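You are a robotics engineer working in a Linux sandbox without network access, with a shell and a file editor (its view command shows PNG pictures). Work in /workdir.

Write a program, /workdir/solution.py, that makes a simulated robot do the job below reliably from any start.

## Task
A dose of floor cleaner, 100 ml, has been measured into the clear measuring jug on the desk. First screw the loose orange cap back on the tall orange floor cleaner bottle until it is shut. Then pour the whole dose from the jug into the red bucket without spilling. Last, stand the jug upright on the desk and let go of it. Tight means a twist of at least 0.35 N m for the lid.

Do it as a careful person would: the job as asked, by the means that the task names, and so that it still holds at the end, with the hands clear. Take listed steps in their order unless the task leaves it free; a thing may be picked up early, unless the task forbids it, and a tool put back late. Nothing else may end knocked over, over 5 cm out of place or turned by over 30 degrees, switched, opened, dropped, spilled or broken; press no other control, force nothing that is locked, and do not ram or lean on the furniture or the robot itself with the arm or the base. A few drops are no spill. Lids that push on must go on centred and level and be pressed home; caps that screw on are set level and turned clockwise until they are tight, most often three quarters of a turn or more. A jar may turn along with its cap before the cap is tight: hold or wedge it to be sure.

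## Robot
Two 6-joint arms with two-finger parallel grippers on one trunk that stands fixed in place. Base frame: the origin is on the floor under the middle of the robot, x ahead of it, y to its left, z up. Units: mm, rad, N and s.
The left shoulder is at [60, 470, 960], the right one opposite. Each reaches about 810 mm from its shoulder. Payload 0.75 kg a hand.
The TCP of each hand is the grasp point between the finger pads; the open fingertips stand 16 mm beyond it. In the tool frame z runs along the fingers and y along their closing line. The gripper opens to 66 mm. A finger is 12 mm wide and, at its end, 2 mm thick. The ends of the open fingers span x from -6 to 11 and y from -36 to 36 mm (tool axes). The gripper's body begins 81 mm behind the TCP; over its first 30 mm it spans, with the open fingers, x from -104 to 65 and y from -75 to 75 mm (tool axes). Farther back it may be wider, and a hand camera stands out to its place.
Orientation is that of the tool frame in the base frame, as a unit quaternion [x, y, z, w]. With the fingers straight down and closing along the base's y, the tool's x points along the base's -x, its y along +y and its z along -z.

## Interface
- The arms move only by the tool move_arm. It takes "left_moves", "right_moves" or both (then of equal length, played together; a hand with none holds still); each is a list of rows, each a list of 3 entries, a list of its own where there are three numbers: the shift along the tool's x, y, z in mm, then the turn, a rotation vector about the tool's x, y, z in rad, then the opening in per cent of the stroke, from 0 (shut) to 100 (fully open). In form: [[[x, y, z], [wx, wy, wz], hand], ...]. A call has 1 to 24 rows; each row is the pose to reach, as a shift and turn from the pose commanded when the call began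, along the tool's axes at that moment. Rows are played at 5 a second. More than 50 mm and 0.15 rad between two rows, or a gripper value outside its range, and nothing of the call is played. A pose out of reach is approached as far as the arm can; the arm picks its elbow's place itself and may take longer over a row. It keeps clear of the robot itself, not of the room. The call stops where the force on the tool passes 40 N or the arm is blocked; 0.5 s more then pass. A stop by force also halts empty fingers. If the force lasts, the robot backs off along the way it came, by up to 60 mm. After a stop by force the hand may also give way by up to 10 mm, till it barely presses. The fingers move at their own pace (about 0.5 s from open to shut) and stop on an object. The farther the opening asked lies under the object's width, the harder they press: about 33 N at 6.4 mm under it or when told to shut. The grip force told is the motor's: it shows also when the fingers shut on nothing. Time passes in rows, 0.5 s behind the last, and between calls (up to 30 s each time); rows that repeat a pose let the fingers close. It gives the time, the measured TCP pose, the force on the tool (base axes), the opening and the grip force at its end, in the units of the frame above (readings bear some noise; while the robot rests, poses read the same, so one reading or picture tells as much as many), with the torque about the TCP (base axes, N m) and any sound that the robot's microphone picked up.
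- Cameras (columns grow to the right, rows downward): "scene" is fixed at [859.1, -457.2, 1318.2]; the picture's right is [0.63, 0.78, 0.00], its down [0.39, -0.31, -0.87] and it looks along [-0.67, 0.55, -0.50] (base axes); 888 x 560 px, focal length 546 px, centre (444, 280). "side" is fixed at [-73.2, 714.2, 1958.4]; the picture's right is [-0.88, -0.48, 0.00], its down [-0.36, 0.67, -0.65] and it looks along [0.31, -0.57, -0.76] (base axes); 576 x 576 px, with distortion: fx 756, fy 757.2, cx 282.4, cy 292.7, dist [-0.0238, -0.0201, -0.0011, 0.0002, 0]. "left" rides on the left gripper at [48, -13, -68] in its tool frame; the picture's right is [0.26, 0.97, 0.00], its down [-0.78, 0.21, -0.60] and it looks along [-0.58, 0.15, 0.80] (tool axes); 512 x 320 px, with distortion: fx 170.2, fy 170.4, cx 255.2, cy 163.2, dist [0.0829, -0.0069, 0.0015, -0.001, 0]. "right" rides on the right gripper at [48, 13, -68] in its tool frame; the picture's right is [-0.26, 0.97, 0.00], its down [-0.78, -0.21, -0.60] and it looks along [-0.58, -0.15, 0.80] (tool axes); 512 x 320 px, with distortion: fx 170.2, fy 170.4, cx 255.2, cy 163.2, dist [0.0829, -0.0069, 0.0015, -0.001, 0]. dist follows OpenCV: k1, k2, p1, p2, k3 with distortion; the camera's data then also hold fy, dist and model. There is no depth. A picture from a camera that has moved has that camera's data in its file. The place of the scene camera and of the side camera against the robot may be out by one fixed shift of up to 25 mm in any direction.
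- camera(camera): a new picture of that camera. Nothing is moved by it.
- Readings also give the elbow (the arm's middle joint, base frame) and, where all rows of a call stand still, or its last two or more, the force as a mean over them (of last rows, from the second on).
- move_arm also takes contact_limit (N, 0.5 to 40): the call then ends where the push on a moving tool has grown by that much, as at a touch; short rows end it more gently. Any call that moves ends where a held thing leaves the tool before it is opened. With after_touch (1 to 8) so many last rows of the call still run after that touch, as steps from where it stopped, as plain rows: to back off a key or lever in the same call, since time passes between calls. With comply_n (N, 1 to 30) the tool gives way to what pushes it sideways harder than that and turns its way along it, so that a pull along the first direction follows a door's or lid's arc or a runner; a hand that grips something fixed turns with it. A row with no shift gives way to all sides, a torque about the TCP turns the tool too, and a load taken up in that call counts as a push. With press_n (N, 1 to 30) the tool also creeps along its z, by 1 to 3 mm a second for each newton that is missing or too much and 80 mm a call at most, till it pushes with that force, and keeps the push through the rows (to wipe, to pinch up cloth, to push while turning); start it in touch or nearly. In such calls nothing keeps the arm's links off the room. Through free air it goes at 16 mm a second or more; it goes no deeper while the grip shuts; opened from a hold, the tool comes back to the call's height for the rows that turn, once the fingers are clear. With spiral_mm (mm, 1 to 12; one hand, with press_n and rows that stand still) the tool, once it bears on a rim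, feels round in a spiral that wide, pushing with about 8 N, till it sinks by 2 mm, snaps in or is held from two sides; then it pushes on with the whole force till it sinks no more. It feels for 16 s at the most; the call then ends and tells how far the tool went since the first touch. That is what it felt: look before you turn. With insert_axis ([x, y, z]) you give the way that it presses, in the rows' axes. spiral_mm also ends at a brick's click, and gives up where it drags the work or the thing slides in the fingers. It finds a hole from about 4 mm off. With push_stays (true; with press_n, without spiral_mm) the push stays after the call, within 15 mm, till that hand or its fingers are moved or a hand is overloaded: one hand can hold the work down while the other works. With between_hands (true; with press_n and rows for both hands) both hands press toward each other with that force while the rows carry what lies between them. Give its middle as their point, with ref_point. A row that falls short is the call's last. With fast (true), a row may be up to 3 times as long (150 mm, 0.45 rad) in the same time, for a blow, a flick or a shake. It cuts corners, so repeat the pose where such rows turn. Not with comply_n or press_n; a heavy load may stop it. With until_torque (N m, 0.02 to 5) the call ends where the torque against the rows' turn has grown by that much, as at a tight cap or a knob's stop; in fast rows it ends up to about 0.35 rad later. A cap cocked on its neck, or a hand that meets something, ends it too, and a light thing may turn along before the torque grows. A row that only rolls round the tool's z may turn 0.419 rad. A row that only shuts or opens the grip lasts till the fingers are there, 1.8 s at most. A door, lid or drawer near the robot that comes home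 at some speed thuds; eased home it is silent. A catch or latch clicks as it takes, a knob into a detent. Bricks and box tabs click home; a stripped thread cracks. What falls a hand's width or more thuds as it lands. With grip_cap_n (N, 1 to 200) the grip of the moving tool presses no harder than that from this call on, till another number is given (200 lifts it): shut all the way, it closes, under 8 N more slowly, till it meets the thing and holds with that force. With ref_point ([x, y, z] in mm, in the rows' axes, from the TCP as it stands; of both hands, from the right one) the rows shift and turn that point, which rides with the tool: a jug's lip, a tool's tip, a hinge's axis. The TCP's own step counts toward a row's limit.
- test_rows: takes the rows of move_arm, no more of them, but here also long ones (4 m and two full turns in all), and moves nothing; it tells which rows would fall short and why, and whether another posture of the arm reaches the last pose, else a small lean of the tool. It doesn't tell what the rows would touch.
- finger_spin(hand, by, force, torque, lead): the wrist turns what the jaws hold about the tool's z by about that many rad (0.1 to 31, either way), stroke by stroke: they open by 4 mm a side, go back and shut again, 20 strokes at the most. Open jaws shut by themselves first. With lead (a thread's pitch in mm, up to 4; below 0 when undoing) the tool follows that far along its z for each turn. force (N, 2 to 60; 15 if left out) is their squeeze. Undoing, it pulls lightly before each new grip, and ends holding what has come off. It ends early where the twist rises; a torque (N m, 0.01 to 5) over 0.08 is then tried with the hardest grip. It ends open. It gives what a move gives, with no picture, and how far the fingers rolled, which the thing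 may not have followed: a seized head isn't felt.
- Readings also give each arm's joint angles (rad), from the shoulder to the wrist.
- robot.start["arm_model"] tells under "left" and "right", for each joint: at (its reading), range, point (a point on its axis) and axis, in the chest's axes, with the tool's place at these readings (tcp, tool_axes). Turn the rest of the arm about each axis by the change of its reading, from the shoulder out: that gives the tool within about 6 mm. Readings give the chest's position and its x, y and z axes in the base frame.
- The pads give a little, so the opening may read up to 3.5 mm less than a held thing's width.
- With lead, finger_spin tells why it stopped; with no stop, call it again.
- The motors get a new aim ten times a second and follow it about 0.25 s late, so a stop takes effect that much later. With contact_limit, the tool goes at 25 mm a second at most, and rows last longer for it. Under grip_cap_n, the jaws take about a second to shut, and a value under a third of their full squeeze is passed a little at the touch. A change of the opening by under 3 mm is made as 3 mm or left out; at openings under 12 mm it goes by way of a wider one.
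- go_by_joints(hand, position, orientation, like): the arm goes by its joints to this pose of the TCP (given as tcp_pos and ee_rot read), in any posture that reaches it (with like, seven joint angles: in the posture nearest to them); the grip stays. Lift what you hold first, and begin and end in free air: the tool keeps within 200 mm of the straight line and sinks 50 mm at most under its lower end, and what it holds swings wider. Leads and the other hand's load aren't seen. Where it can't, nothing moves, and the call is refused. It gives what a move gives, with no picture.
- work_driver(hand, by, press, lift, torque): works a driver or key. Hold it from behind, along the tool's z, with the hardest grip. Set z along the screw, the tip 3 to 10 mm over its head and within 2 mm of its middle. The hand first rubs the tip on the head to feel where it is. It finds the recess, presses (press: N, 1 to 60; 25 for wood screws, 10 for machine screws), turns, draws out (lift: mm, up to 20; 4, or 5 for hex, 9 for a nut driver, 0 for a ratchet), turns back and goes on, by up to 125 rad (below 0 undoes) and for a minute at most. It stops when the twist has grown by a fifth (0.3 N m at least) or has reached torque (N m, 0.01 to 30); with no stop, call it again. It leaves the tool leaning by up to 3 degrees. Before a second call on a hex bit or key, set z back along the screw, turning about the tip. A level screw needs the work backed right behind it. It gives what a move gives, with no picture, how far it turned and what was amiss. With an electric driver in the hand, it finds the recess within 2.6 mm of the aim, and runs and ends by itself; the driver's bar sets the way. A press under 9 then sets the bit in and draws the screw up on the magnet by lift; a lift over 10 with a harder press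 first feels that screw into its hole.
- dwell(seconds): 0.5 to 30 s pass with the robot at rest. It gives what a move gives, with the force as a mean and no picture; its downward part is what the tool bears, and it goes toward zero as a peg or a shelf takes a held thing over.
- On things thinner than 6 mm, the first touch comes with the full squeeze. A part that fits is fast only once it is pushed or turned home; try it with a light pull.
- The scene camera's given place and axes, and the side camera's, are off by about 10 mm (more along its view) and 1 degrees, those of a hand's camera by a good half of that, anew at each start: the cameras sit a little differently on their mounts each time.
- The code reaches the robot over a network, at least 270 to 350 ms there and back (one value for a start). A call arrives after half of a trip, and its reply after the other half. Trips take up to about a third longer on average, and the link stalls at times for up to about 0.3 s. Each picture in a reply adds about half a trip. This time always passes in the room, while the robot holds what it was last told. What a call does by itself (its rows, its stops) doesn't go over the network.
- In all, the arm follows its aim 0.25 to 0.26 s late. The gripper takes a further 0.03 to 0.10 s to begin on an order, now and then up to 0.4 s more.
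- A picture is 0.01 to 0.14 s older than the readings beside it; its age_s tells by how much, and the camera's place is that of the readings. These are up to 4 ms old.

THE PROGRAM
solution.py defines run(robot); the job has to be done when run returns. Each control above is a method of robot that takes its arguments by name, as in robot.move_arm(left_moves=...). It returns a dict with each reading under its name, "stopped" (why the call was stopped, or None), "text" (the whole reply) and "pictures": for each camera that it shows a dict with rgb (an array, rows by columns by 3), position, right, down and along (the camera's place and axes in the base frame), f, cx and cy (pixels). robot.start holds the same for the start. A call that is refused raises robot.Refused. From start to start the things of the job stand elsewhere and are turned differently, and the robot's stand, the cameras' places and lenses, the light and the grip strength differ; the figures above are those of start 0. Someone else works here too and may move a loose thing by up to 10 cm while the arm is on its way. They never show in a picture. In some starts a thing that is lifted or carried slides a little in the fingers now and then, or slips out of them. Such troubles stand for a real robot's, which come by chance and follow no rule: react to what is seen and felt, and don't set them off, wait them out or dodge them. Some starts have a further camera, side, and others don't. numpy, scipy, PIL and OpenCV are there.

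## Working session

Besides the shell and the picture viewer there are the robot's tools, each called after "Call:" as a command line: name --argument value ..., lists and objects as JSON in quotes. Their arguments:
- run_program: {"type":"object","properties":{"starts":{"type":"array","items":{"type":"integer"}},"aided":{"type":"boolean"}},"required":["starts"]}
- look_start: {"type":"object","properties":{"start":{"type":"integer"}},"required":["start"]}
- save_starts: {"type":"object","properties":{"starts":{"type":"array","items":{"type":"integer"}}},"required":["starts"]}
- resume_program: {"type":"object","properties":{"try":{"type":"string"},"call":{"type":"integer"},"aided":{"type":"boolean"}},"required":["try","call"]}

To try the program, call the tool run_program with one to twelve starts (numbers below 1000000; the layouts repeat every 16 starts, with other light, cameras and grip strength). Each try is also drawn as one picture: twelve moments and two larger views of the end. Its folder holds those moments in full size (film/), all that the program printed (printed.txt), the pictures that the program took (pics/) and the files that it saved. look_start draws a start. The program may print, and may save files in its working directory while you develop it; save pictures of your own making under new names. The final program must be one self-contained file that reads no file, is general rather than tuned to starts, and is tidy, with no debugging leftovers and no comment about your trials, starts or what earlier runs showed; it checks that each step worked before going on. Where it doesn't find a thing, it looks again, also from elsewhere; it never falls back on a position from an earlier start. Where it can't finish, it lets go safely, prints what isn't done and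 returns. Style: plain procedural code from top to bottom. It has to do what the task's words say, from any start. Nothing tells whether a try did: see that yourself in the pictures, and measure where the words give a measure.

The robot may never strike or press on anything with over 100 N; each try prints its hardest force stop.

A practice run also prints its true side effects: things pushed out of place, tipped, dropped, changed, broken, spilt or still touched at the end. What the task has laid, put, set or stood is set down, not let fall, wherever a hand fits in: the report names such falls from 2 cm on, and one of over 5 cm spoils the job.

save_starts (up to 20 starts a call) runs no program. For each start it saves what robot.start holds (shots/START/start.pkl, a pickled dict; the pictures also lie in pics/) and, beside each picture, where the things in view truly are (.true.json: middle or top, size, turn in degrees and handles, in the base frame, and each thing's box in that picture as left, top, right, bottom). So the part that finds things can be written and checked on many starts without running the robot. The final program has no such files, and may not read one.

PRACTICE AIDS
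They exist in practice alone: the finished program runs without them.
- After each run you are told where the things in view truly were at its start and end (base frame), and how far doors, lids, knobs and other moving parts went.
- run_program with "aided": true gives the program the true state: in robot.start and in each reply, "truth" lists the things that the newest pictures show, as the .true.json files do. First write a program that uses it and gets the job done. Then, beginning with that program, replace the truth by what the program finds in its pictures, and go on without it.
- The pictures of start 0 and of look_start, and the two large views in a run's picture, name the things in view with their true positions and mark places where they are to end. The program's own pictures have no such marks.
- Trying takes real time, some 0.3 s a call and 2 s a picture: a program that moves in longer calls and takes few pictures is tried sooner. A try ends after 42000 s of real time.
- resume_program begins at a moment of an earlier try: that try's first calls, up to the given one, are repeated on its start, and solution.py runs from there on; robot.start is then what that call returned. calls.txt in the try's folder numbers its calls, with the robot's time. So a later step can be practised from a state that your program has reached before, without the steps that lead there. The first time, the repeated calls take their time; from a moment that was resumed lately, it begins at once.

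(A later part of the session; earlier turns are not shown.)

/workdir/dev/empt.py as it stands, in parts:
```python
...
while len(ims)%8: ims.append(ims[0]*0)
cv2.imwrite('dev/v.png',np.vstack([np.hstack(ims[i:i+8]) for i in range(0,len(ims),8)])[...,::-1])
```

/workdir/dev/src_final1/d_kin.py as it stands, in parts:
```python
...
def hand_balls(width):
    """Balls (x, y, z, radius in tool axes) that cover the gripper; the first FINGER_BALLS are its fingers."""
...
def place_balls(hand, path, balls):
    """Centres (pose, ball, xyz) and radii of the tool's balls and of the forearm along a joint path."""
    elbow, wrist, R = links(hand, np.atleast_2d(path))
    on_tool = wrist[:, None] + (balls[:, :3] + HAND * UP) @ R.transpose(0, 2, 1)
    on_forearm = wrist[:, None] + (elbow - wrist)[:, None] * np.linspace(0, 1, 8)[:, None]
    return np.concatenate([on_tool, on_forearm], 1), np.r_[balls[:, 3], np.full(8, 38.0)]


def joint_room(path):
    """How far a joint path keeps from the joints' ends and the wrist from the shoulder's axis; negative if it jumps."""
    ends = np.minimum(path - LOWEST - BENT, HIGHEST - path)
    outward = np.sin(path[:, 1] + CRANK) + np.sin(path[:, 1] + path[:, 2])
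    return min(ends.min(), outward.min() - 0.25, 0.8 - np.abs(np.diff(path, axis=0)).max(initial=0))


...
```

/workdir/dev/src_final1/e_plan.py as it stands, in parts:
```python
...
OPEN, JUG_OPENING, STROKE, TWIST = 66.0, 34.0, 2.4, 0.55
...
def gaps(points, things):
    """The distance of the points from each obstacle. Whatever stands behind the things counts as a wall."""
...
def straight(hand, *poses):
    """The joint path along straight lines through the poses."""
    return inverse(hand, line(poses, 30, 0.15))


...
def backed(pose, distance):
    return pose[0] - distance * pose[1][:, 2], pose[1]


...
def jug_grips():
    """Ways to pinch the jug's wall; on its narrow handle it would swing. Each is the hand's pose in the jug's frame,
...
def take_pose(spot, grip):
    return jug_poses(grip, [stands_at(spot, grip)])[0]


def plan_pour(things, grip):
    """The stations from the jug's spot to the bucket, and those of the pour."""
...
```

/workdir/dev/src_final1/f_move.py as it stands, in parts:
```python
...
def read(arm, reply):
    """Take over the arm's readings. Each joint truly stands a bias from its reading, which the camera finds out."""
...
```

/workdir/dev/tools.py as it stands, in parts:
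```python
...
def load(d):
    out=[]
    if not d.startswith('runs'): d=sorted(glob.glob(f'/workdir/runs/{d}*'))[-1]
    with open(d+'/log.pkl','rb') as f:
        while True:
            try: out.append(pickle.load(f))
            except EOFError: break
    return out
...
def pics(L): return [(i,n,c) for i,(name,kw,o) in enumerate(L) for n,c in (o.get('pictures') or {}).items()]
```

Call:
run_program --starts '[5000,5001,5002,5003,5004,5005,5006,5007,5008,5009,5010,5011]'

```text
start 5000: the program ran to its end; ended at 744 s after 406 calls; force stops 0; side effects: none; picture: runs/042_start5000/film.png
truly, at the start (base frame, mm): cleaner bottle middle [438.0, -85.0, 854.0], turned -111.0 degrees; measuring jug middle [345.0, 90.0, 802.0], turned 180.0 degrees; bucket middle [396.0, 310.0, 862.0], turned -97.0 degrees; office desk top [400.0, 130.0, 730.0], turned -90.0 degrees; bucket handle middle [273.0, 325.0, 968.0], turned to 93.0 degrees (shut 93.0, open -93.0); keyboard mail key middle [428.0, -476.0, 746.0], slid to -0.0 (shut 0.0, open 2.0); keyboard print key middle [431.0, -424.0, 746.0], slid to -0.0 (shut 0.0, open 2.0); keyboard enter key middle [453.0, -484.0, 746.0], slid to -0.0 (shut 0.0, open 2.0); keyboard back key middle [455.0, -456.0, 746.0], slid to -0.0 (shut 0.0, open 2.0); keyboard m key middle [457.0, -427.0, 746.0], slid to -0.0 (shut 0.0, open 2.0); keyboard save key middle [435.0, -372.0, 746.0], slid to -0.0 (shut 0.0, open 2.0); keyboard n key middle [458.0, -408.0, 746.0], slid to -0.0 (shut 0.0, open 2.0); keyboard l key middle [474.0, -462.0, 746.0], slid to -0.0 (shut 0.0, open 2.0); keyboard k key middle [475.0, -443.0, 746.0], slid to -0.0 (shut 0.0, open 2.0); keyboard b key middle [460.0, -389.0, 746.0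], slid to -0.0 (shut 0.0, open 2.0)
truly, at the end (base frame, mm): cleaner bottle middle [434.0, -94.0, 854.0], turned 163.0 degrees; measuring jug middle [372.0, 79.0, 802.0], turned 151.0 degrees; bucket middle [396.0, 310.0, 862.0], turned -97.0 degrees; office desk top [400.0, 130.0, 730.0], turned -90.0 degrees; bucket handle middle [273.0, 325.0, 968.0], turned to 93.0 degrees (shut 93.0, open -93.0); lid middle [434.0, -94.0, 970.0], turned -49.0 degrees
truly, parts that move: bucket handle turns from 93 (shut) to -93 (open) degrees: 93 at the start, 93 to 93 on the way, 93 at the end; keyboard mail key slides from 0 (shut) to 2 (open) mm: -0 at the start, -0 to -0 on the way, -0 at the end; keyboard print key slides from 0 (shut) to 2 (open) mm: -0 at the start, -0 to -0 on the way, -0 at the end; keyboard enter key slides from 0 (shut) to 2 (open) mm: -0 at the start, -0 to -0 on the way, -0 at the end; keyboard back key slides from 0 (shut) to 2 (open) mm: -0 at the start, -0 to -0 on the way, -0 at the end; keyboard m key slides from 0 (shut) to 2 (open) mm: -0 at the start, -0 to -0 on the way, -0 at the end; keyboard save key slides from 0 (shut) to 2 (open) mm: -0 at the start, -0 to -0 on the way, -0 at the end; keyboard n key slides from 0 (shut) to 2 (open) mm: -0 at the start, -0 to -0 on the way, -0 at the end
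Trouble in pouring the dose: the jug has slid in the fingers.
Trouble in pouring the dose: the jug has slid in the fingers.
The cap is tight, the dose is in the bucket and the jug stands on the desk.

start 5001: the program ran to its end; ended at 504 s after 260 calls; force stops 0; side effects: none; picture: runs/042_start5001/film.png
truly, at the start (base frame, mm): cleaner bottle middle [351.0, -219.0, 854.0], turned 68.0 degrees; measuring jug middle [302.0, -31.0, 802.0], turned 173.0 degrees; bucket middle [350.0, 190.0, 862.0], turned -90.0 degrees; office desk top [350.0, 30.0, 730.0], turned -90.0 degrees; bucket handle middle [226.0, 190.0, 968.0], turned to 93.0 degrees (shut 93.0, open -93.0); printer scan key middle [557.0, -112.0, 922.0], slid to -0.0 (shut 0.0, open 2.0); printer copy key middle [557.0, -76.0, 922.0], slid to -0.0 (shut 0.0, open 2.0); printer power key middle [557.0, -40.0, 922.0], slid to -0.0 (shut 0.0, open 2.0)
truly, at the end (base frame, mm): cleaner bottle middle [382.0, -179.0, 854.0], turned 151.0 degrees; measuring jug middle [316.0, -42.0, 802.0], turned 162.0 degrees; bucket middle [350.0, 190.0, 862.0], turned -90.0 degrees; office desk top [350.0, 30.0, 730.0], turned -90.0 degrees; bucket handle middle [226.0, 190.0, 968.0], turned to 93.0 degrees (shut 93.0, open -93.0); lid middle [382.0, -179.0, 970.0], turned 144.0 degrees
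truly, parts that move: bucket handle turns from 93 (shut) to -93 (open) degrees: 93 at the start, 93 to 93 on the way, 93 at the end; printer scan key slides from 0 (shut) to 2 (open) mm: -0 at the start, -0 to -0 on the way, -0 at the end; printer copy key slides from 0 (shut) to 2 (open) mm: -0 at the start, -0 to -0 on the way, -0 at the end; printer power key slides from 0 (shut) to 2 (open) mm: -0 at the start, -0 to -0 on the way, -0 at the end; keyboard space key slides from 0 (shut) to 2 (open) mm: -0 at the start, -0 to -0 on the way, -0 at the end; keyboard z key slides from 0 (shut) to 2 (open) mm: -0 at the start, -0 to -0 on the way, -0 at the end; keyboard x key slides from 0 (shut) to 2 (open) mm: -0 at the start, -0 to -0 on the way, -0 at the end; keyboard a key slides from 0 (shut) to 2 (open) mm: -0 at the start, -0 to -0 on the way, -0 at the end
The cap is tight, the dose is in the bucket and the jug stands on the desk.

start 5002: the program ran to its end; ended at 604 s after 291 calls; force stops 0; side effects: jug is still touched; picture: runs/042_start5002/film.png
truly, at the start (base frame, mm): cleaner bottle middle [446.0, -123.0, 854.0], turned -101.0 degrees; measuring jug middle [345.0, 40.0, 802.0], turned 180.0 degrees; bucket middle [400.0, 240.0, 862.0], turned -90.0 degrees; office desk top [400.0, 80.0, 730.0], turned -90.0 degrees; bucket handle middle [276.0, 240.0, 968.0], turned to 93.0 degrees (shut 93.0, open -93.0); keyboard print key middle [431.0, -474.0, 746.0], slid to -0.0 (shut 0.0, open 2.0); keyboard mail key middle [428.0, -526.0, 746.0], slid to -0.0 (shut 0.0, open 2.0); keyboard save key middle [435.0, -422.0, 746.0], slid to -0.0 (shut 0.0, open 2.0); keyboard m key middle [457.0, -477.0, 746.0], slid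 to -0.0 (shut 0.0, open 2.0); keyboard n key middle [458.0, -458.0, 746.0], slid to -0.0 (shut 0.0, open 2.0); keyboard back key middle [455.0, -506.0, 746.0], slid to -0.0 (shut 0.0, open 2.0); keyboard b key middle [460.0, -439.0, 746.0], slid to -0.0 (shut 0.0, open 2.0); keyboard enter key middle [453.0, -534.0, 746.0], slid to -0.0 (shut 0.0, open 2.0); keyboard v key middle [461.0, -420.0, 746.0], slid to -0.0 (shut 0.0, open 2.0); keyboard space key middle [438.0, -370.0, 746.0], slid to -0.0 (shut 0.0, open 2.0); keyboard c key middle [462.0, -401.0, 746.0], slid to -0.0 (shut 0.0, open 2.0)
truly, at the end (base frame, mm): cleaner bottle middle [438.0, -119.0, 854.0], turned -17.0 degrees; measuring jug middle [266.0, 7.0, 800.0], turned 174.0 degrees; bucket middle [400.0, 240.0, 862.0], turned -90.0 degrees; office desk top [400.0, 80.0, 730.0], turned -90.0 degrees; bucket handle middle [276.0, 240.0, 968.0], turned to 93.0 degrees (shut 93.0, open -93.0); lid middle [438.0, -119.0, 970.0], turned -50.0 degrees
truly, parts that move: bucket handle turns from 93 (shut) to -93 (open) degrees: 93 at the start, 93 to 93 on the way, 93 at the end; keyboard print key slides from 0 (shut) to 2 (open) mm: -0 at the start, -0 to -0 on the way, -0 at the end; keyboard mail key slides from 0 (shut) to 2 (open) mm: -0 at the start, -0 to -0 on the way, -0 at the end; keyboard save key slides from 0 (shut) to 2 (open) mm: -0 at the start, -0 to -0 on the way, -0 at the end; keyboard m key slides from 0 (shut) to 2 (open) mm: -0 at the start, -0 to -0 on the way, -0 at the end; keyboard n key slides from 0 (shut) to 2 (open) mm: -0 at the start, -0 to -0 on the way, -0 at the end; keyboard back key slides from 0 (shut) to 2 (open) mm: -0 at the start, -0 to -0 on the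 way, -0 at the end; keyboard b key slides from 0 (shut) to 2 (open) mm: -0 at the start, -0 to -0 on the way, -0 at the end
Trouble in pouring the dose: the jug slipped out of the fingers.
The cap is tight, the dose is in the bucket and the jug stands on the desk.

start 5003: the program ran to its end; ended at 506 s after 268 calls; force stops 1, the hardest at 40 N; side effects: none; picture: runs/042_start5003/film.png
truly, at the start (base frame, mm): cleaner bottle middle [459.0, -130.0, 854.0], turned 97.0 degrees; measuring jug middle [351.0, 1.0, 802.0], turned 1.0 degrees; bucket middle [400.0, 240.0, 862.0], turned -90.0 degrees; office desk top [400.0, 80.0, 730.0], turned -90.0 degrees; bucket handle middle [276.0, 240.0, 968.0], turned to 93.0 degrees (shut 93.0, open -93.0); keyboard print key middle [431.0, -474.0, 746.0], slid to -0.0 (shut 0.0, open 2.0); keyboard mail key middle [428.0, -526.0, 746.0], slid to -0.0 (shut 0.0, open 2.0); keyboard save key middle [435.0, -422.0, 746.0], slid to -0.0 (shut 0.0, open 2.0); keyboard m key middle [457.0, -477.0, 746.0], slid to -0.0 (shut 0.0, open 2.0); keyboard n key middle [458.0, -458.0, 746.0], slid to -0.0 (shut 0.0, open 2.0); keyboard back key middle [455.0, -506.0, 746.0], slid to -0.0 (shut 0.0, open 2.0); keyboard b key middle [460.0, -439.0, 746.0], slid to -0.0 (shut 0.0, open 2.0); keyboard enter key middle [453.0, -534.0, 746.0], slid to -0.0 (shut 0.0, open 2.0); keyboard v key middle [461.0, -420.0, 746.0], slid to -0.0 (shut 0.0, open 2.0); keyboard space key middle [438.0, -370.0, 746.0], slid to -0.0 (shut 0.0, open 2.0); keyboard c key middle [462.0, -401.0, 746.0], slid to -0.0 (shut 0.0, open 2.0)
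truly, at the end (base frame, mm): cleaner bottle middle [458.0, -126.0, 854.0], turned 169.0 degrees; measuring jug middle [363.0, -7.0, 802.0], turned -8.0 degrees; bucket middle [400.0, 240.0, 862.0], turned -90.0 degrees; office desk top [400.0, 80.0, 730.0], turned -90.0 degrees; bucket handle middle [276.0, 240.0, 968.0], turned to 93.0 degrees (shut 93.0, open -93.0); lid middle [458.0, -126.0, 970.0], turned 78.0 degrees
truly, parts that move: bucket handle turns from 93 (shut) to -93 (open) degrees: 93 at the start, 93 to 93 on the way, 93 at the end; keyboard print key slides from 0 (shut) to 2 (open) mm: -0 at the start, -0 to -0 on the way, -0 at the end; keyboard mail key slides from 0 (shut) to 2 (open) mm: -0 at the start, -0 to -0 on the way, -0 at the end; keyboard save key slides from 0 (shut) to 2 (open) mm: -0 at the start, -0 to -0 on the way, -0 at the end; keyboard m key slides from 0 (shut) to 2 (open) mm: -0 at the start, -0 to -0 on the way, -0 at the end; keyboard n key slides from 0 (shut) to 2 (open) mm: -0 at the start, -0 to -0 on the way, -0 at the end; keyboard back key slides from 0 (shut) to 2 (open) mm: -0 at the start, -0 to -0 on the way, -0 at the end; keyboard b key slides from 0 (shut) to 2 (open) mm: -0 at the start, -0 to -0 on the way, -0 at the end
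The cap is tight, the dose is in the bucket and the jug stands on the desk.

start 5004: the program ran to its end; ended at 481 s after 269 calls; force stops 0; side effects: none; picture: runs/042_start5004/film.png
truly, at the start (base frame, mm): cleaner bottle middle [539.0, -165.0, 854.0], turned 63.0 degrees; measuring jug middle [395.0, 40.0, 802.0], turned 180.0 degrees; bucket middle [450.0, 240.0, 862.0], turned -90.0 degrees; office desk top [450.0, 80.0, 730.0], turned -90.0 degrees; bucket handle middle [326.0, 240.0, 968.0], turned to 93.0 degrees (shut 93.0, open -93.0)
truly, at the end (base frame, mm): cleaner bottle middle [498.0, -153.0, 854.0], turned 140.0 degrees; measuring jug middle [406.0, 38.0, 802.0], turned 172.0 degrees; bucket middle [450.0, 240.0, 862.0], turned -90.0 degrees; office desk top [450.0, 80.0, 730.0], turned -90.0 degrees; bucket handle middle [326.0, 240.0, 968.0], turned to 93.0 degrees (shut 93.0, open -93.0); lid middle [498.0, -153.0, 970.0], turned -48.0 degrees
truly, parts that move: bucket handle turns from 93 (shut) to -93 (open) degrees: 93 at the start, 93 to 93 on the way, 93 at the end; printer scan key slides from 0 (shut) to 2 (open) mm: -0 at the start, -0 to -0 on the way, -0 at the end; printer copy key slides from 0 (shut) to 2 (open) mm: -0 at the start, -0 to -0 on the way, -0 at the end; printer power key slides from 0 (shut) to 2 (open) mm: -0 at the start, -0 to -0 on the way, -0 at the end; keyboard space key slides from 0 (shut) to 2 (open) mm: -0 at the start, -0 to -0 on the way, -0 at the end; keyboard z key slides from 0 (shut) to 2 (open) mm: -0 at the start, -0 to -0 on the way, -0 at the end; ink hatch turns from 0 (shut) to 95 (open) degrees: -0 at the start, -0 to -0 on the way, -0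 at the end; keyboard a key slides from 0 (shut) to 2 (open) mm: -0 at the start, -0 to -0 on the way, -0 at the end
The cap is tight, the dose is in the bucket and the jug stands on the desk.

start 5005: the program ran to its end; ended at 509 s after 264 calls; force stops 0; side effects: none; picture: runs/042_start5005/film.png
truly, at the start (base frame, mm): cleaner bottle middle [386.0, -197.0, 854.0], turned -141.0 degrees; measuring jug middle [295.0, -10.0, 802.0], turned 180.0 degrees; bucket middle [340.0, 200.0, 862.0], turned 5.0 degrees; office desk top [350.0, 30.0, 730.0], turned -90.0 degrees; keyboard save key middle [385.0, -472.0, 746.0], slid to -0.0 (shut 0.0, open 2.0); keyboard print key middle [381.0, -524.0, 746.0], slid to -0.0 (shut 0.0, open 2.0); keyboard space key middle [388.0, -420.0, 746.0], slid to -0.0 (shut 0.0, open 2.0); keyboard v key middle [411.0, -470.0, 746.0], slid to -0.0 (shut 0.0, open 2.0); keyboard b key middle [410.0, -489.0, 746.0], slid to -0.0 (shut 0.0, open 2.0); keyboard c key middle [412.0, -451.0, 746.0], slid to -0.0 (shut 0.0, open 2.0); keyboard n key middle [408.0, -508.0, 746.0], slid to -0.0 (shut 0.0, open 2.0); keyboard x key middle [414.0, -432.0, 746.0], slid to -0.0 (shut 0.0, open 2.0); keyboard m key middle [407.0, -527.0, 746.0], slid to -0.0 (shut 0.0, open 2.0); keyboard z key middle [415.0, -413.0, 746.0], slid to -0.0 (shut 0.0, open 2.0); keyboard g key middle [429.0, -486.0, 746.0], slid to -0.0 (shut 0.0, open 2.0); keyboard f key middle [430.0, -467.0, 746.0], slid to -0.0 (shut 0.0, open 2.0)
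truly, at the end (base frame, mm): cleaner bottle middle [384.0, -192.0, 854.0], turned 144.0 degrees; measuring jug middle [312.0, -17.0, 802.0], turned 168.0 degrees; bucket middle [371.0, 162.0, 862.0], turned 1.0 degrees; office desk top [350.0, 30.0, 730.0], turned -90.0 degrees; lid middle [384.0, -192.0, 970.0], turned 68.0 degrees; keyboard save key middle [385.0, -472.0, 746.0], slid to -0.0 (shut 0.0, open 2.0)
truly, parts that move: keyboard save key slides from 0 (shut) to 2 (open) mm: -0 at the start, -0 to -0 on the way, -0 at the end; keyboard print key slides from 0 (shut) to 2 (open) mm: -0 at the start, -0 to -0 on the way, -0 at the end; keyboard space key slides from 0 (shut) to 2 (open) mm: -0 at the start, -0 to -0 on the way, -0 at the end; keyboard v key slides from 0 (shut) to 2 (open) mm: -0 at the start, -0 to -0 on the way, -0 at the end; keyboard b key slides from 0 (shut) to 2 (open) mm: -0 at the start, -0 to -0 on the way, -0 at the end; keyboard c key slides from 0 (shut) to 2 (open) mm: -0 at the start, -0 to -0 on the way, -0 at the end; keyboard n key slides from 0 (shut) to 2 (open) mm: -0 at the start, -0 to -0 on the way, -0 at the end; keyboard x key slides from 0 (shut) to 2 (open) mm: -0 at the start, -0 to -0 on the way, -0 at the end
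Trouble in pouring the dose: the bucket has been moved.
The cap is tight, the dose is in the bucket and the jug stands on the desk.

start 5006: the program ran to its end; ended at 570 s after 300 calls; force stops 0; side effects: none; picture: runs/042_start5006/film.png
truly, at the start (base frame, mm): cleaner bottle middle [447.0, -66.0, 854.0], turned 139.0 degrees; measuring jug middle [345.0, 90.0, 802.0], turned 180.0 degrees; bucket middle [406.0, 298.0, 862.0], turned -87.0 degrees; office desk top [400.0, 130.0, 730.0], turned -90.0 degrees; bucket handle middle [282.0, 292.0, 968.0], turned to 93.0 degrees (shut 93.0, open -93.0); keyboard mail key middle [428.0, -476.0, 746.0], slid to -0.0 (shut 0.0, open 2.0); keyboard print key middle [431.0, -424.0, 746.0], slid to -0.0 (shut 0.0, open 2.0); keyboard enter key middle [453.0, -484.0, 746.0], slid to -0.0 (shut 0.0, open 2.0); keyboard back key middle [455.0, -456.0, 746.0], slid to -0.0 (shut 0.0, open 2.0); keyboard m key middle [457.0, -427.0, 746.0], slid to -0.0 (shut 0.0, open 2.0); keyboard save key middle [435.0, -372.0, 746.0], slid to -0.0 (shut 0.0, open 2.0); keyboard n key middle [458.0, -408.0, 746.0], slid to -0.0 (shut 0.0, open 2.0); keyboard l key middle [474.0, -462.0, 746.0], slid to -0.0 (shut 0.0, open 2.0); keyboard k key middle [475.0, -443.0, 746.0], slid to -0.0 (shut 0.0, open 2.0); keyboard b key middle [460.0, -389.0, 746.0], slid to -0.0 (shut 0.0, open 2.0)
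truly, at the end (base frame, mm): cleaner bottle middle [435.0, -73.0, 854.0], turned 157.0 degrees; measuring jug middle [346.0, 91.0, 802.0], turned -177.0 degrees; bucket middle [406.0, 298.0, 862.0], turned -87.0 degrees; office desk top [400.0, 130.0, 730.0], turned -90.0 degrees; bucket handle middle [282.0, 292.0, 968.0], turned to 93.0 degrees (shut 93.0, open -93.0)
truly, parts that move: bucket handle turns from 93 (shut) to -93 (open) degrees: 93 at the start, 93 to 93 on the way, 93 at the end; keyboard mail key slides from 0 (shut) to 2 (open) mm: -0 at the start, -0 to -0 on the way, -0 at the end; keyboard print key slides from 0 (shut) to 2 (open) mm: -0 at the start, -0 to -0 on the way, -0 at the end; keyboard enter key slides from 0 (shut) to 2 (open) mm: -0 at the start, -0 to -0 on the way, -0 at the end; keyboard back key slides from 0 (shut) to 2 (open) mm: -0 at the start, -0 to -0 on the way, -0 at the end; keyboard m key slides from 0 (shut) to 2 (open) mm: -0 at the start, -0 to -0 on the way, -0 at the end; keyboard save key slides from 0 (shut) to 2 (open) mm: -0 at the start, -0 to -0 on the way, -0 at the end; keyboard n key slides from 0 (shut) to 2 (open) mm: -0 at the start, -0 to -0 on the way, -0 at the end
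Trouble in screwing the cap tight: the shut is not where it was.
The cap is tight, the dose is in the bucket and the jug stands on the desk.

start 5007: the program ran to its end; ended at 564 s after 281 calls; force stops 0; side effects: none; picture: runs/042_start5007/film.png
truly, at the start (base frame, mm): cleaner bottle middle [413.0, -154.0, 854.0], turned 56.0 degrees; measuring jug middle [345.0, 40.0, 802.0], turned 180.0 degrees; bucket middle [400.0, 240.0, 862.0], turned -90.0 degrees; office desk top [400.0, 80.0, 730.0], turned -90.0 degrees; bucket handle middle [276.0, 240.0, 968.0], turned to 93.0 degrees (shut 93.0, open -93.0); keyboard print key middle [431.0, -474.0, 746.0], slid to -0.0 (shut 0.0, open 2.0); keyboard mail key middle [428.0, -526.0, 746.0], slid to -0.0 (shut 0.0, open 2.0); keyboard save key middle [435.0, -422.0, 746.0], slid to -0.0 (shut 0.0, open 2.0); keyboard m key middle [457.0, -477.0, 746.0], slid to -0.0 (shut 0.0, open 2.0); keyboard n key middle [458.0, -458.0, 746.0], slid to -0.0 (shut 0.0, open 2.0); keyboard back key middle [455.0, -506.0, 746.0], slid to -0.0 (shut 0.0, open 2.0); keyboard b key middle [460.0, -439.0, 746.0], slid to -0.0 (shut 0.0, open 2.0); keyboard enter key middle [453.0, -534.0, 746.0], slid to -0.0 (shut 0.0, open 2.0); keyboard v key middle [461.0, -420.0, 746.0], slid to -0.0 (shut 0.0, open 2.0); keyboard space key middle [438.0, -370.0, 746.0], slid to -0.0 (shut 0.0, open 2.0); keyboard j key middle [476.0, -474.0, 746.0], slid to -0.0 (shut 0.0, open 2.0)
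truly, at the end (base frame, mm): cleaner bottle middle [431.0, -145.0, 854.0], turned -31.0 degrees; measuring jug middle [345.0, 40.0, 802.0], turned 180.0 degrees; bucket middle [400.0, 240.0, 862.0], turned -90.0 degrees; office desk top [400.0, 80.0, 730.0], turned -90.0 degrees; bucket handle middle [276.0, 240.0, 968.0], turned to 93.0 degrees (shut 93.0, open -93.0); lid middle [431.0, -145.0, 970.0], turned 51.0 degrees
truly, parts that move: bucket handle turns from 93 (shut) to -93 (open) degrees: 93 at the start, 93 to 93 on the way, 93 at the end; keyboard print key slides from 0 (shut) to 2 (open) mm: -0 at the start, -0 to -0 on the way, -0 at the end; keyboard mail key slides from 0 (shut) to 2 (open) mm: -0 at the start, -0 to -0 on the way, -0 at the end; keyboard save key slides from 0 (shut) to 2 (open) mm: -0 at the start, -0 to -0 on the way, -0 at the end; keyboard m key slides from 0 (shut) to 2 (open) mm: -0 at the start, -0 to -0 on the way, -0 at the end; keyboard n key slides from 0 (shut) to 2 (open) mm: -0 at the start, -0 to -0 on the way, -0 at the end; keyboard back key slides from 0 (shut) to 2 (open) mm: -0 at the start, -0 to -0 on the way, -0 at the end; keyboard b key slides from 0 (shut) to 2 (open) mm: -0 at the start, -0 to -0 on the way, -0 at the end
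Trouble in pouring the dose: the jug is not where it was.
Trouble in pouring the dose: the jug is not where it was.
Trouble in pouring the dose: the jug is not where it was.
Trouble in pouring the dose: the jug is not where it was.
Trouble in pouring the dose: the jug is not where it was.
Not done: pouring the dose; standing the jug on the desk

start 5008: the program ran to its end; ended at 489 s after 257 calls; force stops 0; side effects: none; picture: runs/042_start5008/film.png
truly, at the start (base frame, mm): cleaner bottle middle [425.0, -145.0, 854.0], turned -51.0 degrees; measuring jug middle [345.0, -10.0, 802.0], turned 180.0 degrees; bucket middle [421.0, 210.0, 862.0], turned 99.0 degrees; office desk top [400.0, 30.0, 730.0], turned -90.0 degrees; bucket handle middle [544.0, 229.0, 968.0], turned to 93.0 degrees (shut 93.0, open -93.0)
truly, at the end (base frame, mm): cleaner bottle middle [426.0, -143.0, 854.0], turned -20.0 degrees; measuring jug middle [357.0, -13.0, 802.0], turned 170.0 degrees; bucket middle [421.0, 210.0, 862.0], turned 99.0 degrees; office desk top [400.0, 30.0, 730.0], turned -90.0 degrees; lid middle [426.0, -143.0, 970.0], turned -72.0 degrees; bucket handle middle [544.0, 229.0, 968.0], turned to 93.0 degrees (shut 93.0, open -93.0)
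truly, parts that move: bucket handle turns from 93 (shut) to -93 (open) degrees: 93 at the start, 93 to 93 on the way, 93 at the end; printer scan key slides from 0 (shut) to 2 (open) mm: -0 at the start, -0 to -0 on the way, -0 at the end; printer copy key slides from 0 (shut) to 2 (open) mm: -0 at the start, -0 to -0 on the way, -0 at the end; printer power key slides from 0 (shut) to 2 (open) mm: -0 at the start, -0 to -0 on the way, -0 at the end; keyboard space key slides from 0 (shut) to 2 (open) mm: -0 at the start, -0 to -0 on the way, -0 at the end; keyboard z key slides from 0 (shut) to 2 (open) mm: -0 at the start, -0 to -0 on the way, -0 at the end; ink hatch turns from 0 (shut) to 95 (open) degrees: -0 at the start, -0 to -0 on the way, -0 at the end; printer output flap turns from 0 (shut) to 90 (open) degrees: 0 at the start, 0 to 0 on the way, 0 at the end
The cap is tight, the dose is in the bucket and the jug stands on the desk.

start 5009: the program ran to its end; ended at 447 s after 216 calls; force stops 0; side effects: none; picture: runs/042_start5009/film.png
truly, at the start (base frame, mm): cleaner bottle middle [357.0, -79.0, 854.0], turned 162.0 degrees; measuring jug middle [345.0, 40.0, 802.0], turned 180.0 degrees; bucket middle [414.0, 252.0, 862.0], turned -179.0 degrees; office desk top [400.0, 80.0, 730.0], turned -90.0 degrees; bucket handle middle [411.0, 376.0, 968.0], turned to 93.0 degrees (shut 93.0, open -93.0); keyboard print key middle [431.0, -474.0, 746.0], slid to -0.0 (shut 0.0, open 2.0); keyboard mail key middle [428.0, -526.0, 746.0], slid to -0.0 (shut 0.0, open 2.0); keyboard save key middle [435.0, -422.0, 746.0], slid to -0.0 (shut 0.0, open 2.0); keyboard m key middle [457.0, -477.0, 746.0], slid to -0.0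 (shut 0.0, open 2.0); keyboard n key middle [458.0, -458.0, 746.0], slid to -0.0 (shut 0.0, open 2.0); keyboard back key middle [455.0, -506.0, 746.0], slid to -0.0 (shut 0.0, open 2.0); keyboard b key middle [460.0, -439.0, 746.0], slid to -0.0 (shut 0.0, open 2.0); keyboard enter key middle [453.0, -534.0, 746.0], slid to -0.0 (shut 0.0, open 2.0); keyboard v key middle [461.0, -420.0, 746.0], slid to -0.0 (shut 0.0, open 2.0); keyboard space key middle [438.0, -370.0, 746.0], slid to -0.0 (shut 0.0, open 2.0); keyboard c key middle [462.0, -401.0, 746.0], slid to -0.0 (shut 0.0, open 2.0)
truly, at the end (base frame, mm): cleaner bottle middle [358.0, -78.0, 854.0], turned 160.0 degrees; measuring jug middle [345.0, 40.0, 802.0], turned 180.0 degrees; bucket middle [453.0, 204.0, 862.0], turned -171.0 degrees; office desk top [400.0, 80.0, 730.0], turned -90.0 degrees; bucket handle middle [434.0, 327.0, 968.0], turned to 93.0 degrees (shut 93.0, open -93.0); lid middle [358.0, -78.0, 970.0], turned -69.0 degrees
truly, parts that move: bucket handle turns from 93 (shut) to -93 (open) degrees: 93 at the start, 93 to 93 on the way, 93 at the end; keyboard print key slides from 0 (shut) to 2 (open) mm: -0 at the start, -0 to -0 on the way, -0 at the end; keyboard mail key slides from 0 (shut) to 2 (open) mm: -0 at the start, -0 to -0 on the way, -0 at the end; keyboard save key slides from 0 (shut) to 2 (open) mm: -0 at the start, -0 to -0 on the way, -0 at the end; keyboard m key slides from 0 (shut) to 2 (open) mm: -0 at the start, -0 to -0 on the way, -0 at the end; keyboard n key slides from 0 (shut) to 2 (open) mm: -0 at the start, -0 to -0 on the way, -0 at the end; keyboard back key slides from 0 (shut) to 2 (open) mm: -0 at the start, -0 to -0 on the way, -0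 at the end; keyboard b key slides from 0 (shut) to 2 (open) mm: -0 at the start, -0 to -0 on the way, -0 at the end
Trouble in pouring the dose: the bucket has been moved.
Trouble in pouring the dose: there is no room to take the jug.
Trouble in pouring the dose: there is no room to take the jug.
Trouble in pouring the dose: there is no room to take the jug.
Trouble in pouring the dose: there is no room to take the jug.
Not done: pouring the dose; standing the jug on the desk

start 5010: the program ran to its end; ended at 509 s after 258 calls; force stops 0; side effects: none; picture: runs/042_start5010/film.png
truly, at the start (base frame, mm): cleaner bottle middle [465.0, -48.0, 854.0], turned 180.0 degrees; measuring jug middle [429.0, 66.0, 802.0], turned 4.0 degrees; bucket middle [450.0, 290.0, 862.0], turned -90.0 degrees; office desk top [450.0, 130.0, 730.0], turned -90.0 degrees; bucket handle middle [326.0, 290.0, 968.0], turned to 93.0 degrees (shut 93.0, open -93.0); keyboard mail key middle [478.0, -476.0, 746.0], slid to -0.0 (shut 0.0, open 2.0)
truly, at the end (base frame, mm): cleaner bottle middle [459.0, -94.0, 854.0], turned 169.0 degrees; measuring jug middle [440.0, 61.0, 802.0], turned -7.0 degrees; bucket middle [450.0, 290.0, 862.0], turned -90.0 degrees; office desk top [450.0, 130.0, 730.0], turned -90.0 degrees; bucket handle middle [326.0, 290.0, 968.0], turned to 93.0 degrees (shut 93.0, open -93.0)
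truly, parts that move: bucket handle turns from 93 (shut) to -93 (open) degrees: 93 at the start, 93 to 93 on the way, 93 at the end; keyboard mail key slides from 0 (shut) to 2 (open) mm: -0 at the start, -0 to -0 on the way, -0 at the end; printer scan key slides from 0 (shut) to 2 (open) mm: -0 at the start, -0 to -0 on the way, -0 at the end; printer copy key slides from 0 (shut) to 2 (open) mm: -0 at the start, -0 to -0 on the way, -0 at the end; keyboard space key slides from 0 (shut) to 2 (open) mm: -0 at the start, -0 to -0 on the way, -0 at the end; printer power key slides from 0 (shut) to 2 (open) mm: -0 at the start, -0 to -0 on the way, -0 at the end; keyboard z key slides from 0 (shut) to 2 (open) mm: -0 at the start, -0 to -0 on the way, -0 at the end; ink hatch turns from 0 (shut) to 95 (open) degrees: -0 at the start, -0 to -0 on the way, -0 at the end
The cap is tight, the dose is in the bucket and the jug stands on the desk.

start 5011: the program ran to its end; ended at 421 s after 220 calls; force stops 0; side effects: none; picture: runs/042_start5011/film.png
truly, at the start (base frame, mm): cleaner bottle middle [430.0, -118.0, 854.0], turned 137.0 degrees; measuring jug middle [386.0, 38.0, 802.0], turned -176.0 degrees; bucket middle [412.0, 258.0, 862.0], turned -88.0 degrees; office desk top [400.0, 80.0, 730.0], turned -90.0 degrees; bucket handle middle [288.0, 254.0, 968.0], turned to 93.0 degrees (shut 93.0, open -93.0); keyboard print key middle [431.0, -474.0, 746.0], slid to -0.0 (shut 0.0, open 2.0); keyboard mail key middle [428.0, -526.0, 746.0], slid to -0.0 (shut 0.0, open 2.0); keyboard save key middle [435.0, -422.0, 746.0], slid to -0.0 (shut 0.0, open 2.0); keyboard m key middle [457.0, -477.0, 746.0], slid to -0.0 (shut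 0.0, open 2.0); keyboard n key middle [458.0, -458.0, 746.0], slid to -0.0 (shut 0.0, open 2.0); keyboard back key middle [455.0, -506.0, 746.0], slid to -0.0 (shut 0.0, open 2.0); keyboard b key middle [460.0, -439.0, 746.0], slid to -0.0 (shut 0.0, open 2.0); keyboard enter key middle [453.0, -534.0, 746.0], slid to -0.0 (shut 0.0, open 2.0); keyboard v key middle [461.0, -420.0, 746.0], slid to -0.0 (shut 0.0, open 2.0); keyboard space key middle [438.0, -370.0, 746.0], slid to -0.0 (shut 0.0, open 2.0); keyboard c key middle [462.0, -401.0, 746.0], slid to -0.0 (shut 0.0, open 2.0)
truly, at the end (base frame, mm): cleaner bottle middle [430.0, -119.0, 854.0], turned 139.0 degrees; measuring jug middle [401.0, 37.0, 802.0], turned 172.0 degrees; bucket middle [412.0, 258.0, 862.0], turned -88.0 degrees; office desk top [400.0, 80.0, 730.0], turned -90.0 degrees; bucket handle middle [288.0, 254.0, 968.0], turned to 93.0 degrees (shut 93.0, open -93.0); lid middle [430.0, -119.0, 970.0], turned -46.0 degrees
truly, parts that move: bucket handle turns from 93 (shut) to -93 (open) degrees: 93 at the start, 93 to 93 on the way, 93 at the end; keyboard print key slides from 0 (shut) to 2 (open) mm: -0 at the start, -0 to -0 on the way, -0 at the end; keyboard mail key slides from 0 (shut) to 2 (open) mm: -0 at the start, -0 to -0 on the way, -0 at the end; keyboard save key slides from 0 (shut) to 2 (open) mm: -0 at the start, -0 to -0 on the way, -0 at the end; keyboard m key slides from 0 (shut) to 2 (open) mm: -0 at the start, -0 to -0 on the way, -0 at the end; keyboard n key slides from 0 (shut) to 2 (open) mm: -0 at the start, -0 to -0 on the way, -0 at the end; keyboard back key slides from 0 (shut) to 2 (open) mm: -0 at the start, -0 to -0 on the way, -0 at the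 end; keyboard b key slides from 0 (shut) to 2 (open) mm: -0 at the start, -0 to -0 on the way, -0 at the end
The cap is tight, the dose is in the bucket and the jug stands on the desk.
```

```bash
cd /workdir; ls runs/042_start5002 runs/042_start5002/pics | tail -50 | tr '\n' ' '; grep -n camera runs/042_start5002/calls.txt | tail -32 | cut -d: -f2 | tr '\n' ';'
```

```text
223_left.json 223_left.png 228_left.json 228_left.png 230_scene.json 230_scene.png 231_left.json 231_left.png 239_side.json 239_side.png 241_scene.json 241_scene.png 243_right.json 243_right.png 245_right.json 245_right.png 249_left.json 249_left.png 251_left.json 251_left.png 254_scene.json 254_scene.png 255_left.json 255_left.png 259_left.json 259_left.png 263_left.json 263_left.png 265_scene.json 265_scene.png 266_left.json 266_left.png 268_scene.json 268_scene.png 269_left.json 269_left.png 271_scene.json 271_scene.png 272_left.json 272_left.png 274_scene.json 274_scene.png 275_left.json 275_left.png 287_left.json 287_left.png 301_left.json 301_left.png 329_scene.json 329_scene.png 174 309.7 s camera;176 315.1 s camera;178 318.5 s camera;181 329.2 s camera;183 332.6 s camera;186 339.0 s camera;187 339.6 s camera;192 345.5 s camera;197 352.6 s camera;199 356.2 s camera;200 356.8 s camera;208 375.2 s camera;209 376.1 s camera;211 381.5 s camera;213 384.9 s camera;216 396.4 s camera;218 400.1 s camera;221 408.2 s camera;222 408.7 s camera;226 413.3 s camera;230 419.0 s camera;232 422.7 s camera;233 423.2 s camera;235 427.8 s camera;236 428.3 s camera;238 433.2 s camera;239 433.8 s camera;241 437.8 s camera;242 438.3 s camera;252 490.2 s camera;264 566.5 s camera;291 604.2 s camera;
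```

View /workdir/runs/042_start5002/film.png

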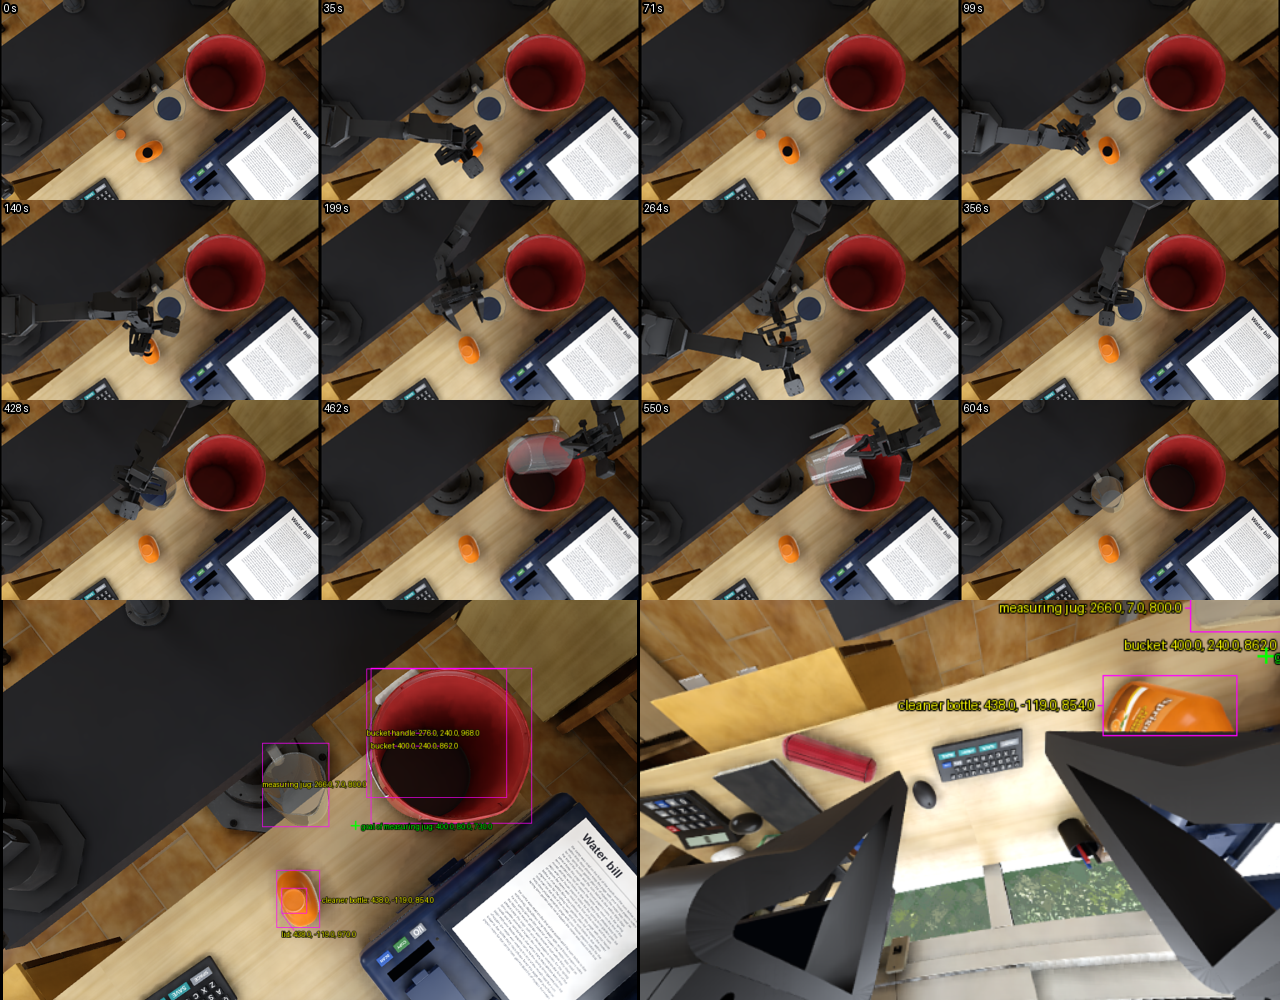

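```bash
cd /workdir && cat > dev/pics.py <<'E'
# pics.py RUN name... : sheet of a try's own pictures
import sys,cv2,json,numpy as np
run=sys.argv[1]; ims=[]
for n in sys.argv[2:]:
    im=cv2.imread(f'{run}/pics/{n}.png'); im=cv2.resize(im,(400,250),interpolation=cv2.INTER_AREA); cv2.putText(im,n,(3,243),0,.6,(0,255,255),2); ims.append(im)
while len(ims)%4: ims.append(ims[0]*0)
cv2.imwrite('dev/v.png',np.vstack([np.hstack(ims[i:i+4]) for i in range(0,len(ims),4)]))
E
python3 dev/pics.py runs/042_start5002 228_left 231_left 241_scene 266_left 269_left 272_left 287_left 301_left; cat runs/042_start5002/pics/266_left.json | tr -d ' \n' | cut -c1-400; echo; for n in 228 231 263 266 287 301; do python3 -c "
import json;j=json.load(open('runs/042_start5002/pics/${n}_left.json'));print($n,j.get('position'),j.get('along'))"; done; sed -n 264,292p runs/042_start5002/calls.txt | awk '{printf "%s:%s ",$1,$2}'
```

```text
{"position":[211.7,-21.8,944.3],"right":[0.4807,0.872,0.0926],"down":[0.6547,-0.4271,0.6237],"along":[0.5834,-0.2393,-0.7762],"f":170.2,"cx":255.2,"cy":163.2,"fy":170.4,"dist":[0.0829,-0.0069,0.0015,-0.001,0],"model":"radial","age_s":0.09}

228 [268.5, 29.3, 896.1] [0.6552, -0.4045, -0.638]
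231 [267.1, 28.6, 925.9] [0.6522, -0.3868, -0.652]
263 [212.2, -22.8, 909.3] [0.5841, -0.2424, -0.7747]
266 [211.7, -21.8, 944.3] [0.5834, -0.2393, -0.7762]
287 [208.0, -26.0, 954.6] [0.5915, -0.2554, -0.7649]
301 [210.9, -23.9, 953.8] [0.5892, -0.2534, -0.7672]
264:566.5 265:568.0 266:569.3 267:570.6 268:571.8 269:573.1 270:574.3 271:575.5 272:576.5 273:577.6 274:578.6 275:579.6 276:580.7 277:581.7 278:582.7 279:583.8 280:584.8 281:585.9 282:587.0 283:588.0 284:589.0 285:590.0 286:591.2 287:593.0 288:595.0 289:600.6 290:603.9 291:604.2 
```

View /workdir/dev/v.png

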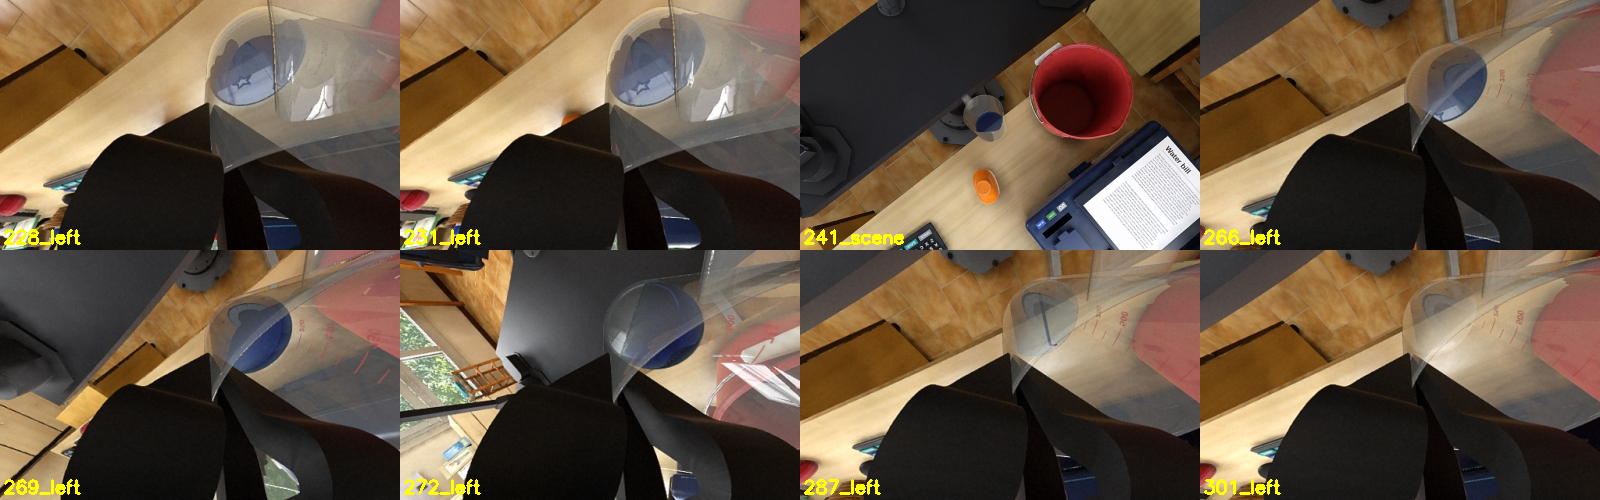

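```bash
cd /workdir; ls runs/042_start5007/pics/*.png | sed 's/.*\///; s/.png//' | tail -50 | head -24 | tr '\n' ' '; cat > /tmp/a.py <<'E'
exec(open('dev/env.py').read())
T=dict(shut=np.array([358,-78,np.radians(160)]),jug=np.array([359.7,40,0.]),bucket=np.array([453,204,0.]))
o=[]
for grip in jug_grips():
    path=straight('left',backed(take_pose(T['jug'],grip),110),take_pose(T['jug'],grip))
    c,r=place_balls('left',path,hand_balls(JUG_OPENING)); g={n:(x-r)[:,12*(n=='jug'):].min() for n,x in gaps(c,T).items()}; g['joint']=400*joint_room(path)
    w=min(g,key=g.get); o.append((round(g[w]),w,round(np.degrees(grip['pours'])),round(grip['cost'],1),grip))
o.sort(key=lambda x:-x[0])
for x in o[:12]: print(x[:4],'pour',round(float(max(plan_pour(T,x[4])[0],-999))))
E
python3 /tmp/a.py
```

```text
136_right 140_left 142_left 146_scene 147_left 152_left 162_scene 163_side 164_right 169_right 207_side 208_scene 210_right 212_right 216_left 218_left 221_scene 222_left 229_side 230_scene 232_right 234_right 238_left 240_left (21, 'shut', 46, np.float64(8.8)) pour -999
(15, 'bucket', -46, np.float64(8.8)) pour -999
(6, 'shut', 46, np.float64(5.6)) pour -30
(-1, 'bucket', -46, np.float64(5.6)) pour 15
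(-9, 'shut', 68, np.float64(9.6)) pour -999
(-10, 'shut', 46, np.float64(1.6)) pour -29
(-11, 'shut', 46, np.float64(8.8)) pour 15
(-11, 'bucket', -68, np.float64(9.6)) pour -999
(-17, 'shut', 68, np.float64(6.4)) pour -27
(-17, 'shut', 68, np.float64(9.6)) pour 14
(-24, 'bucket', -46, np.float64(1.6)) pour 15
(-24, 'shut', 68, np.float64(6.4)) pour 14
```

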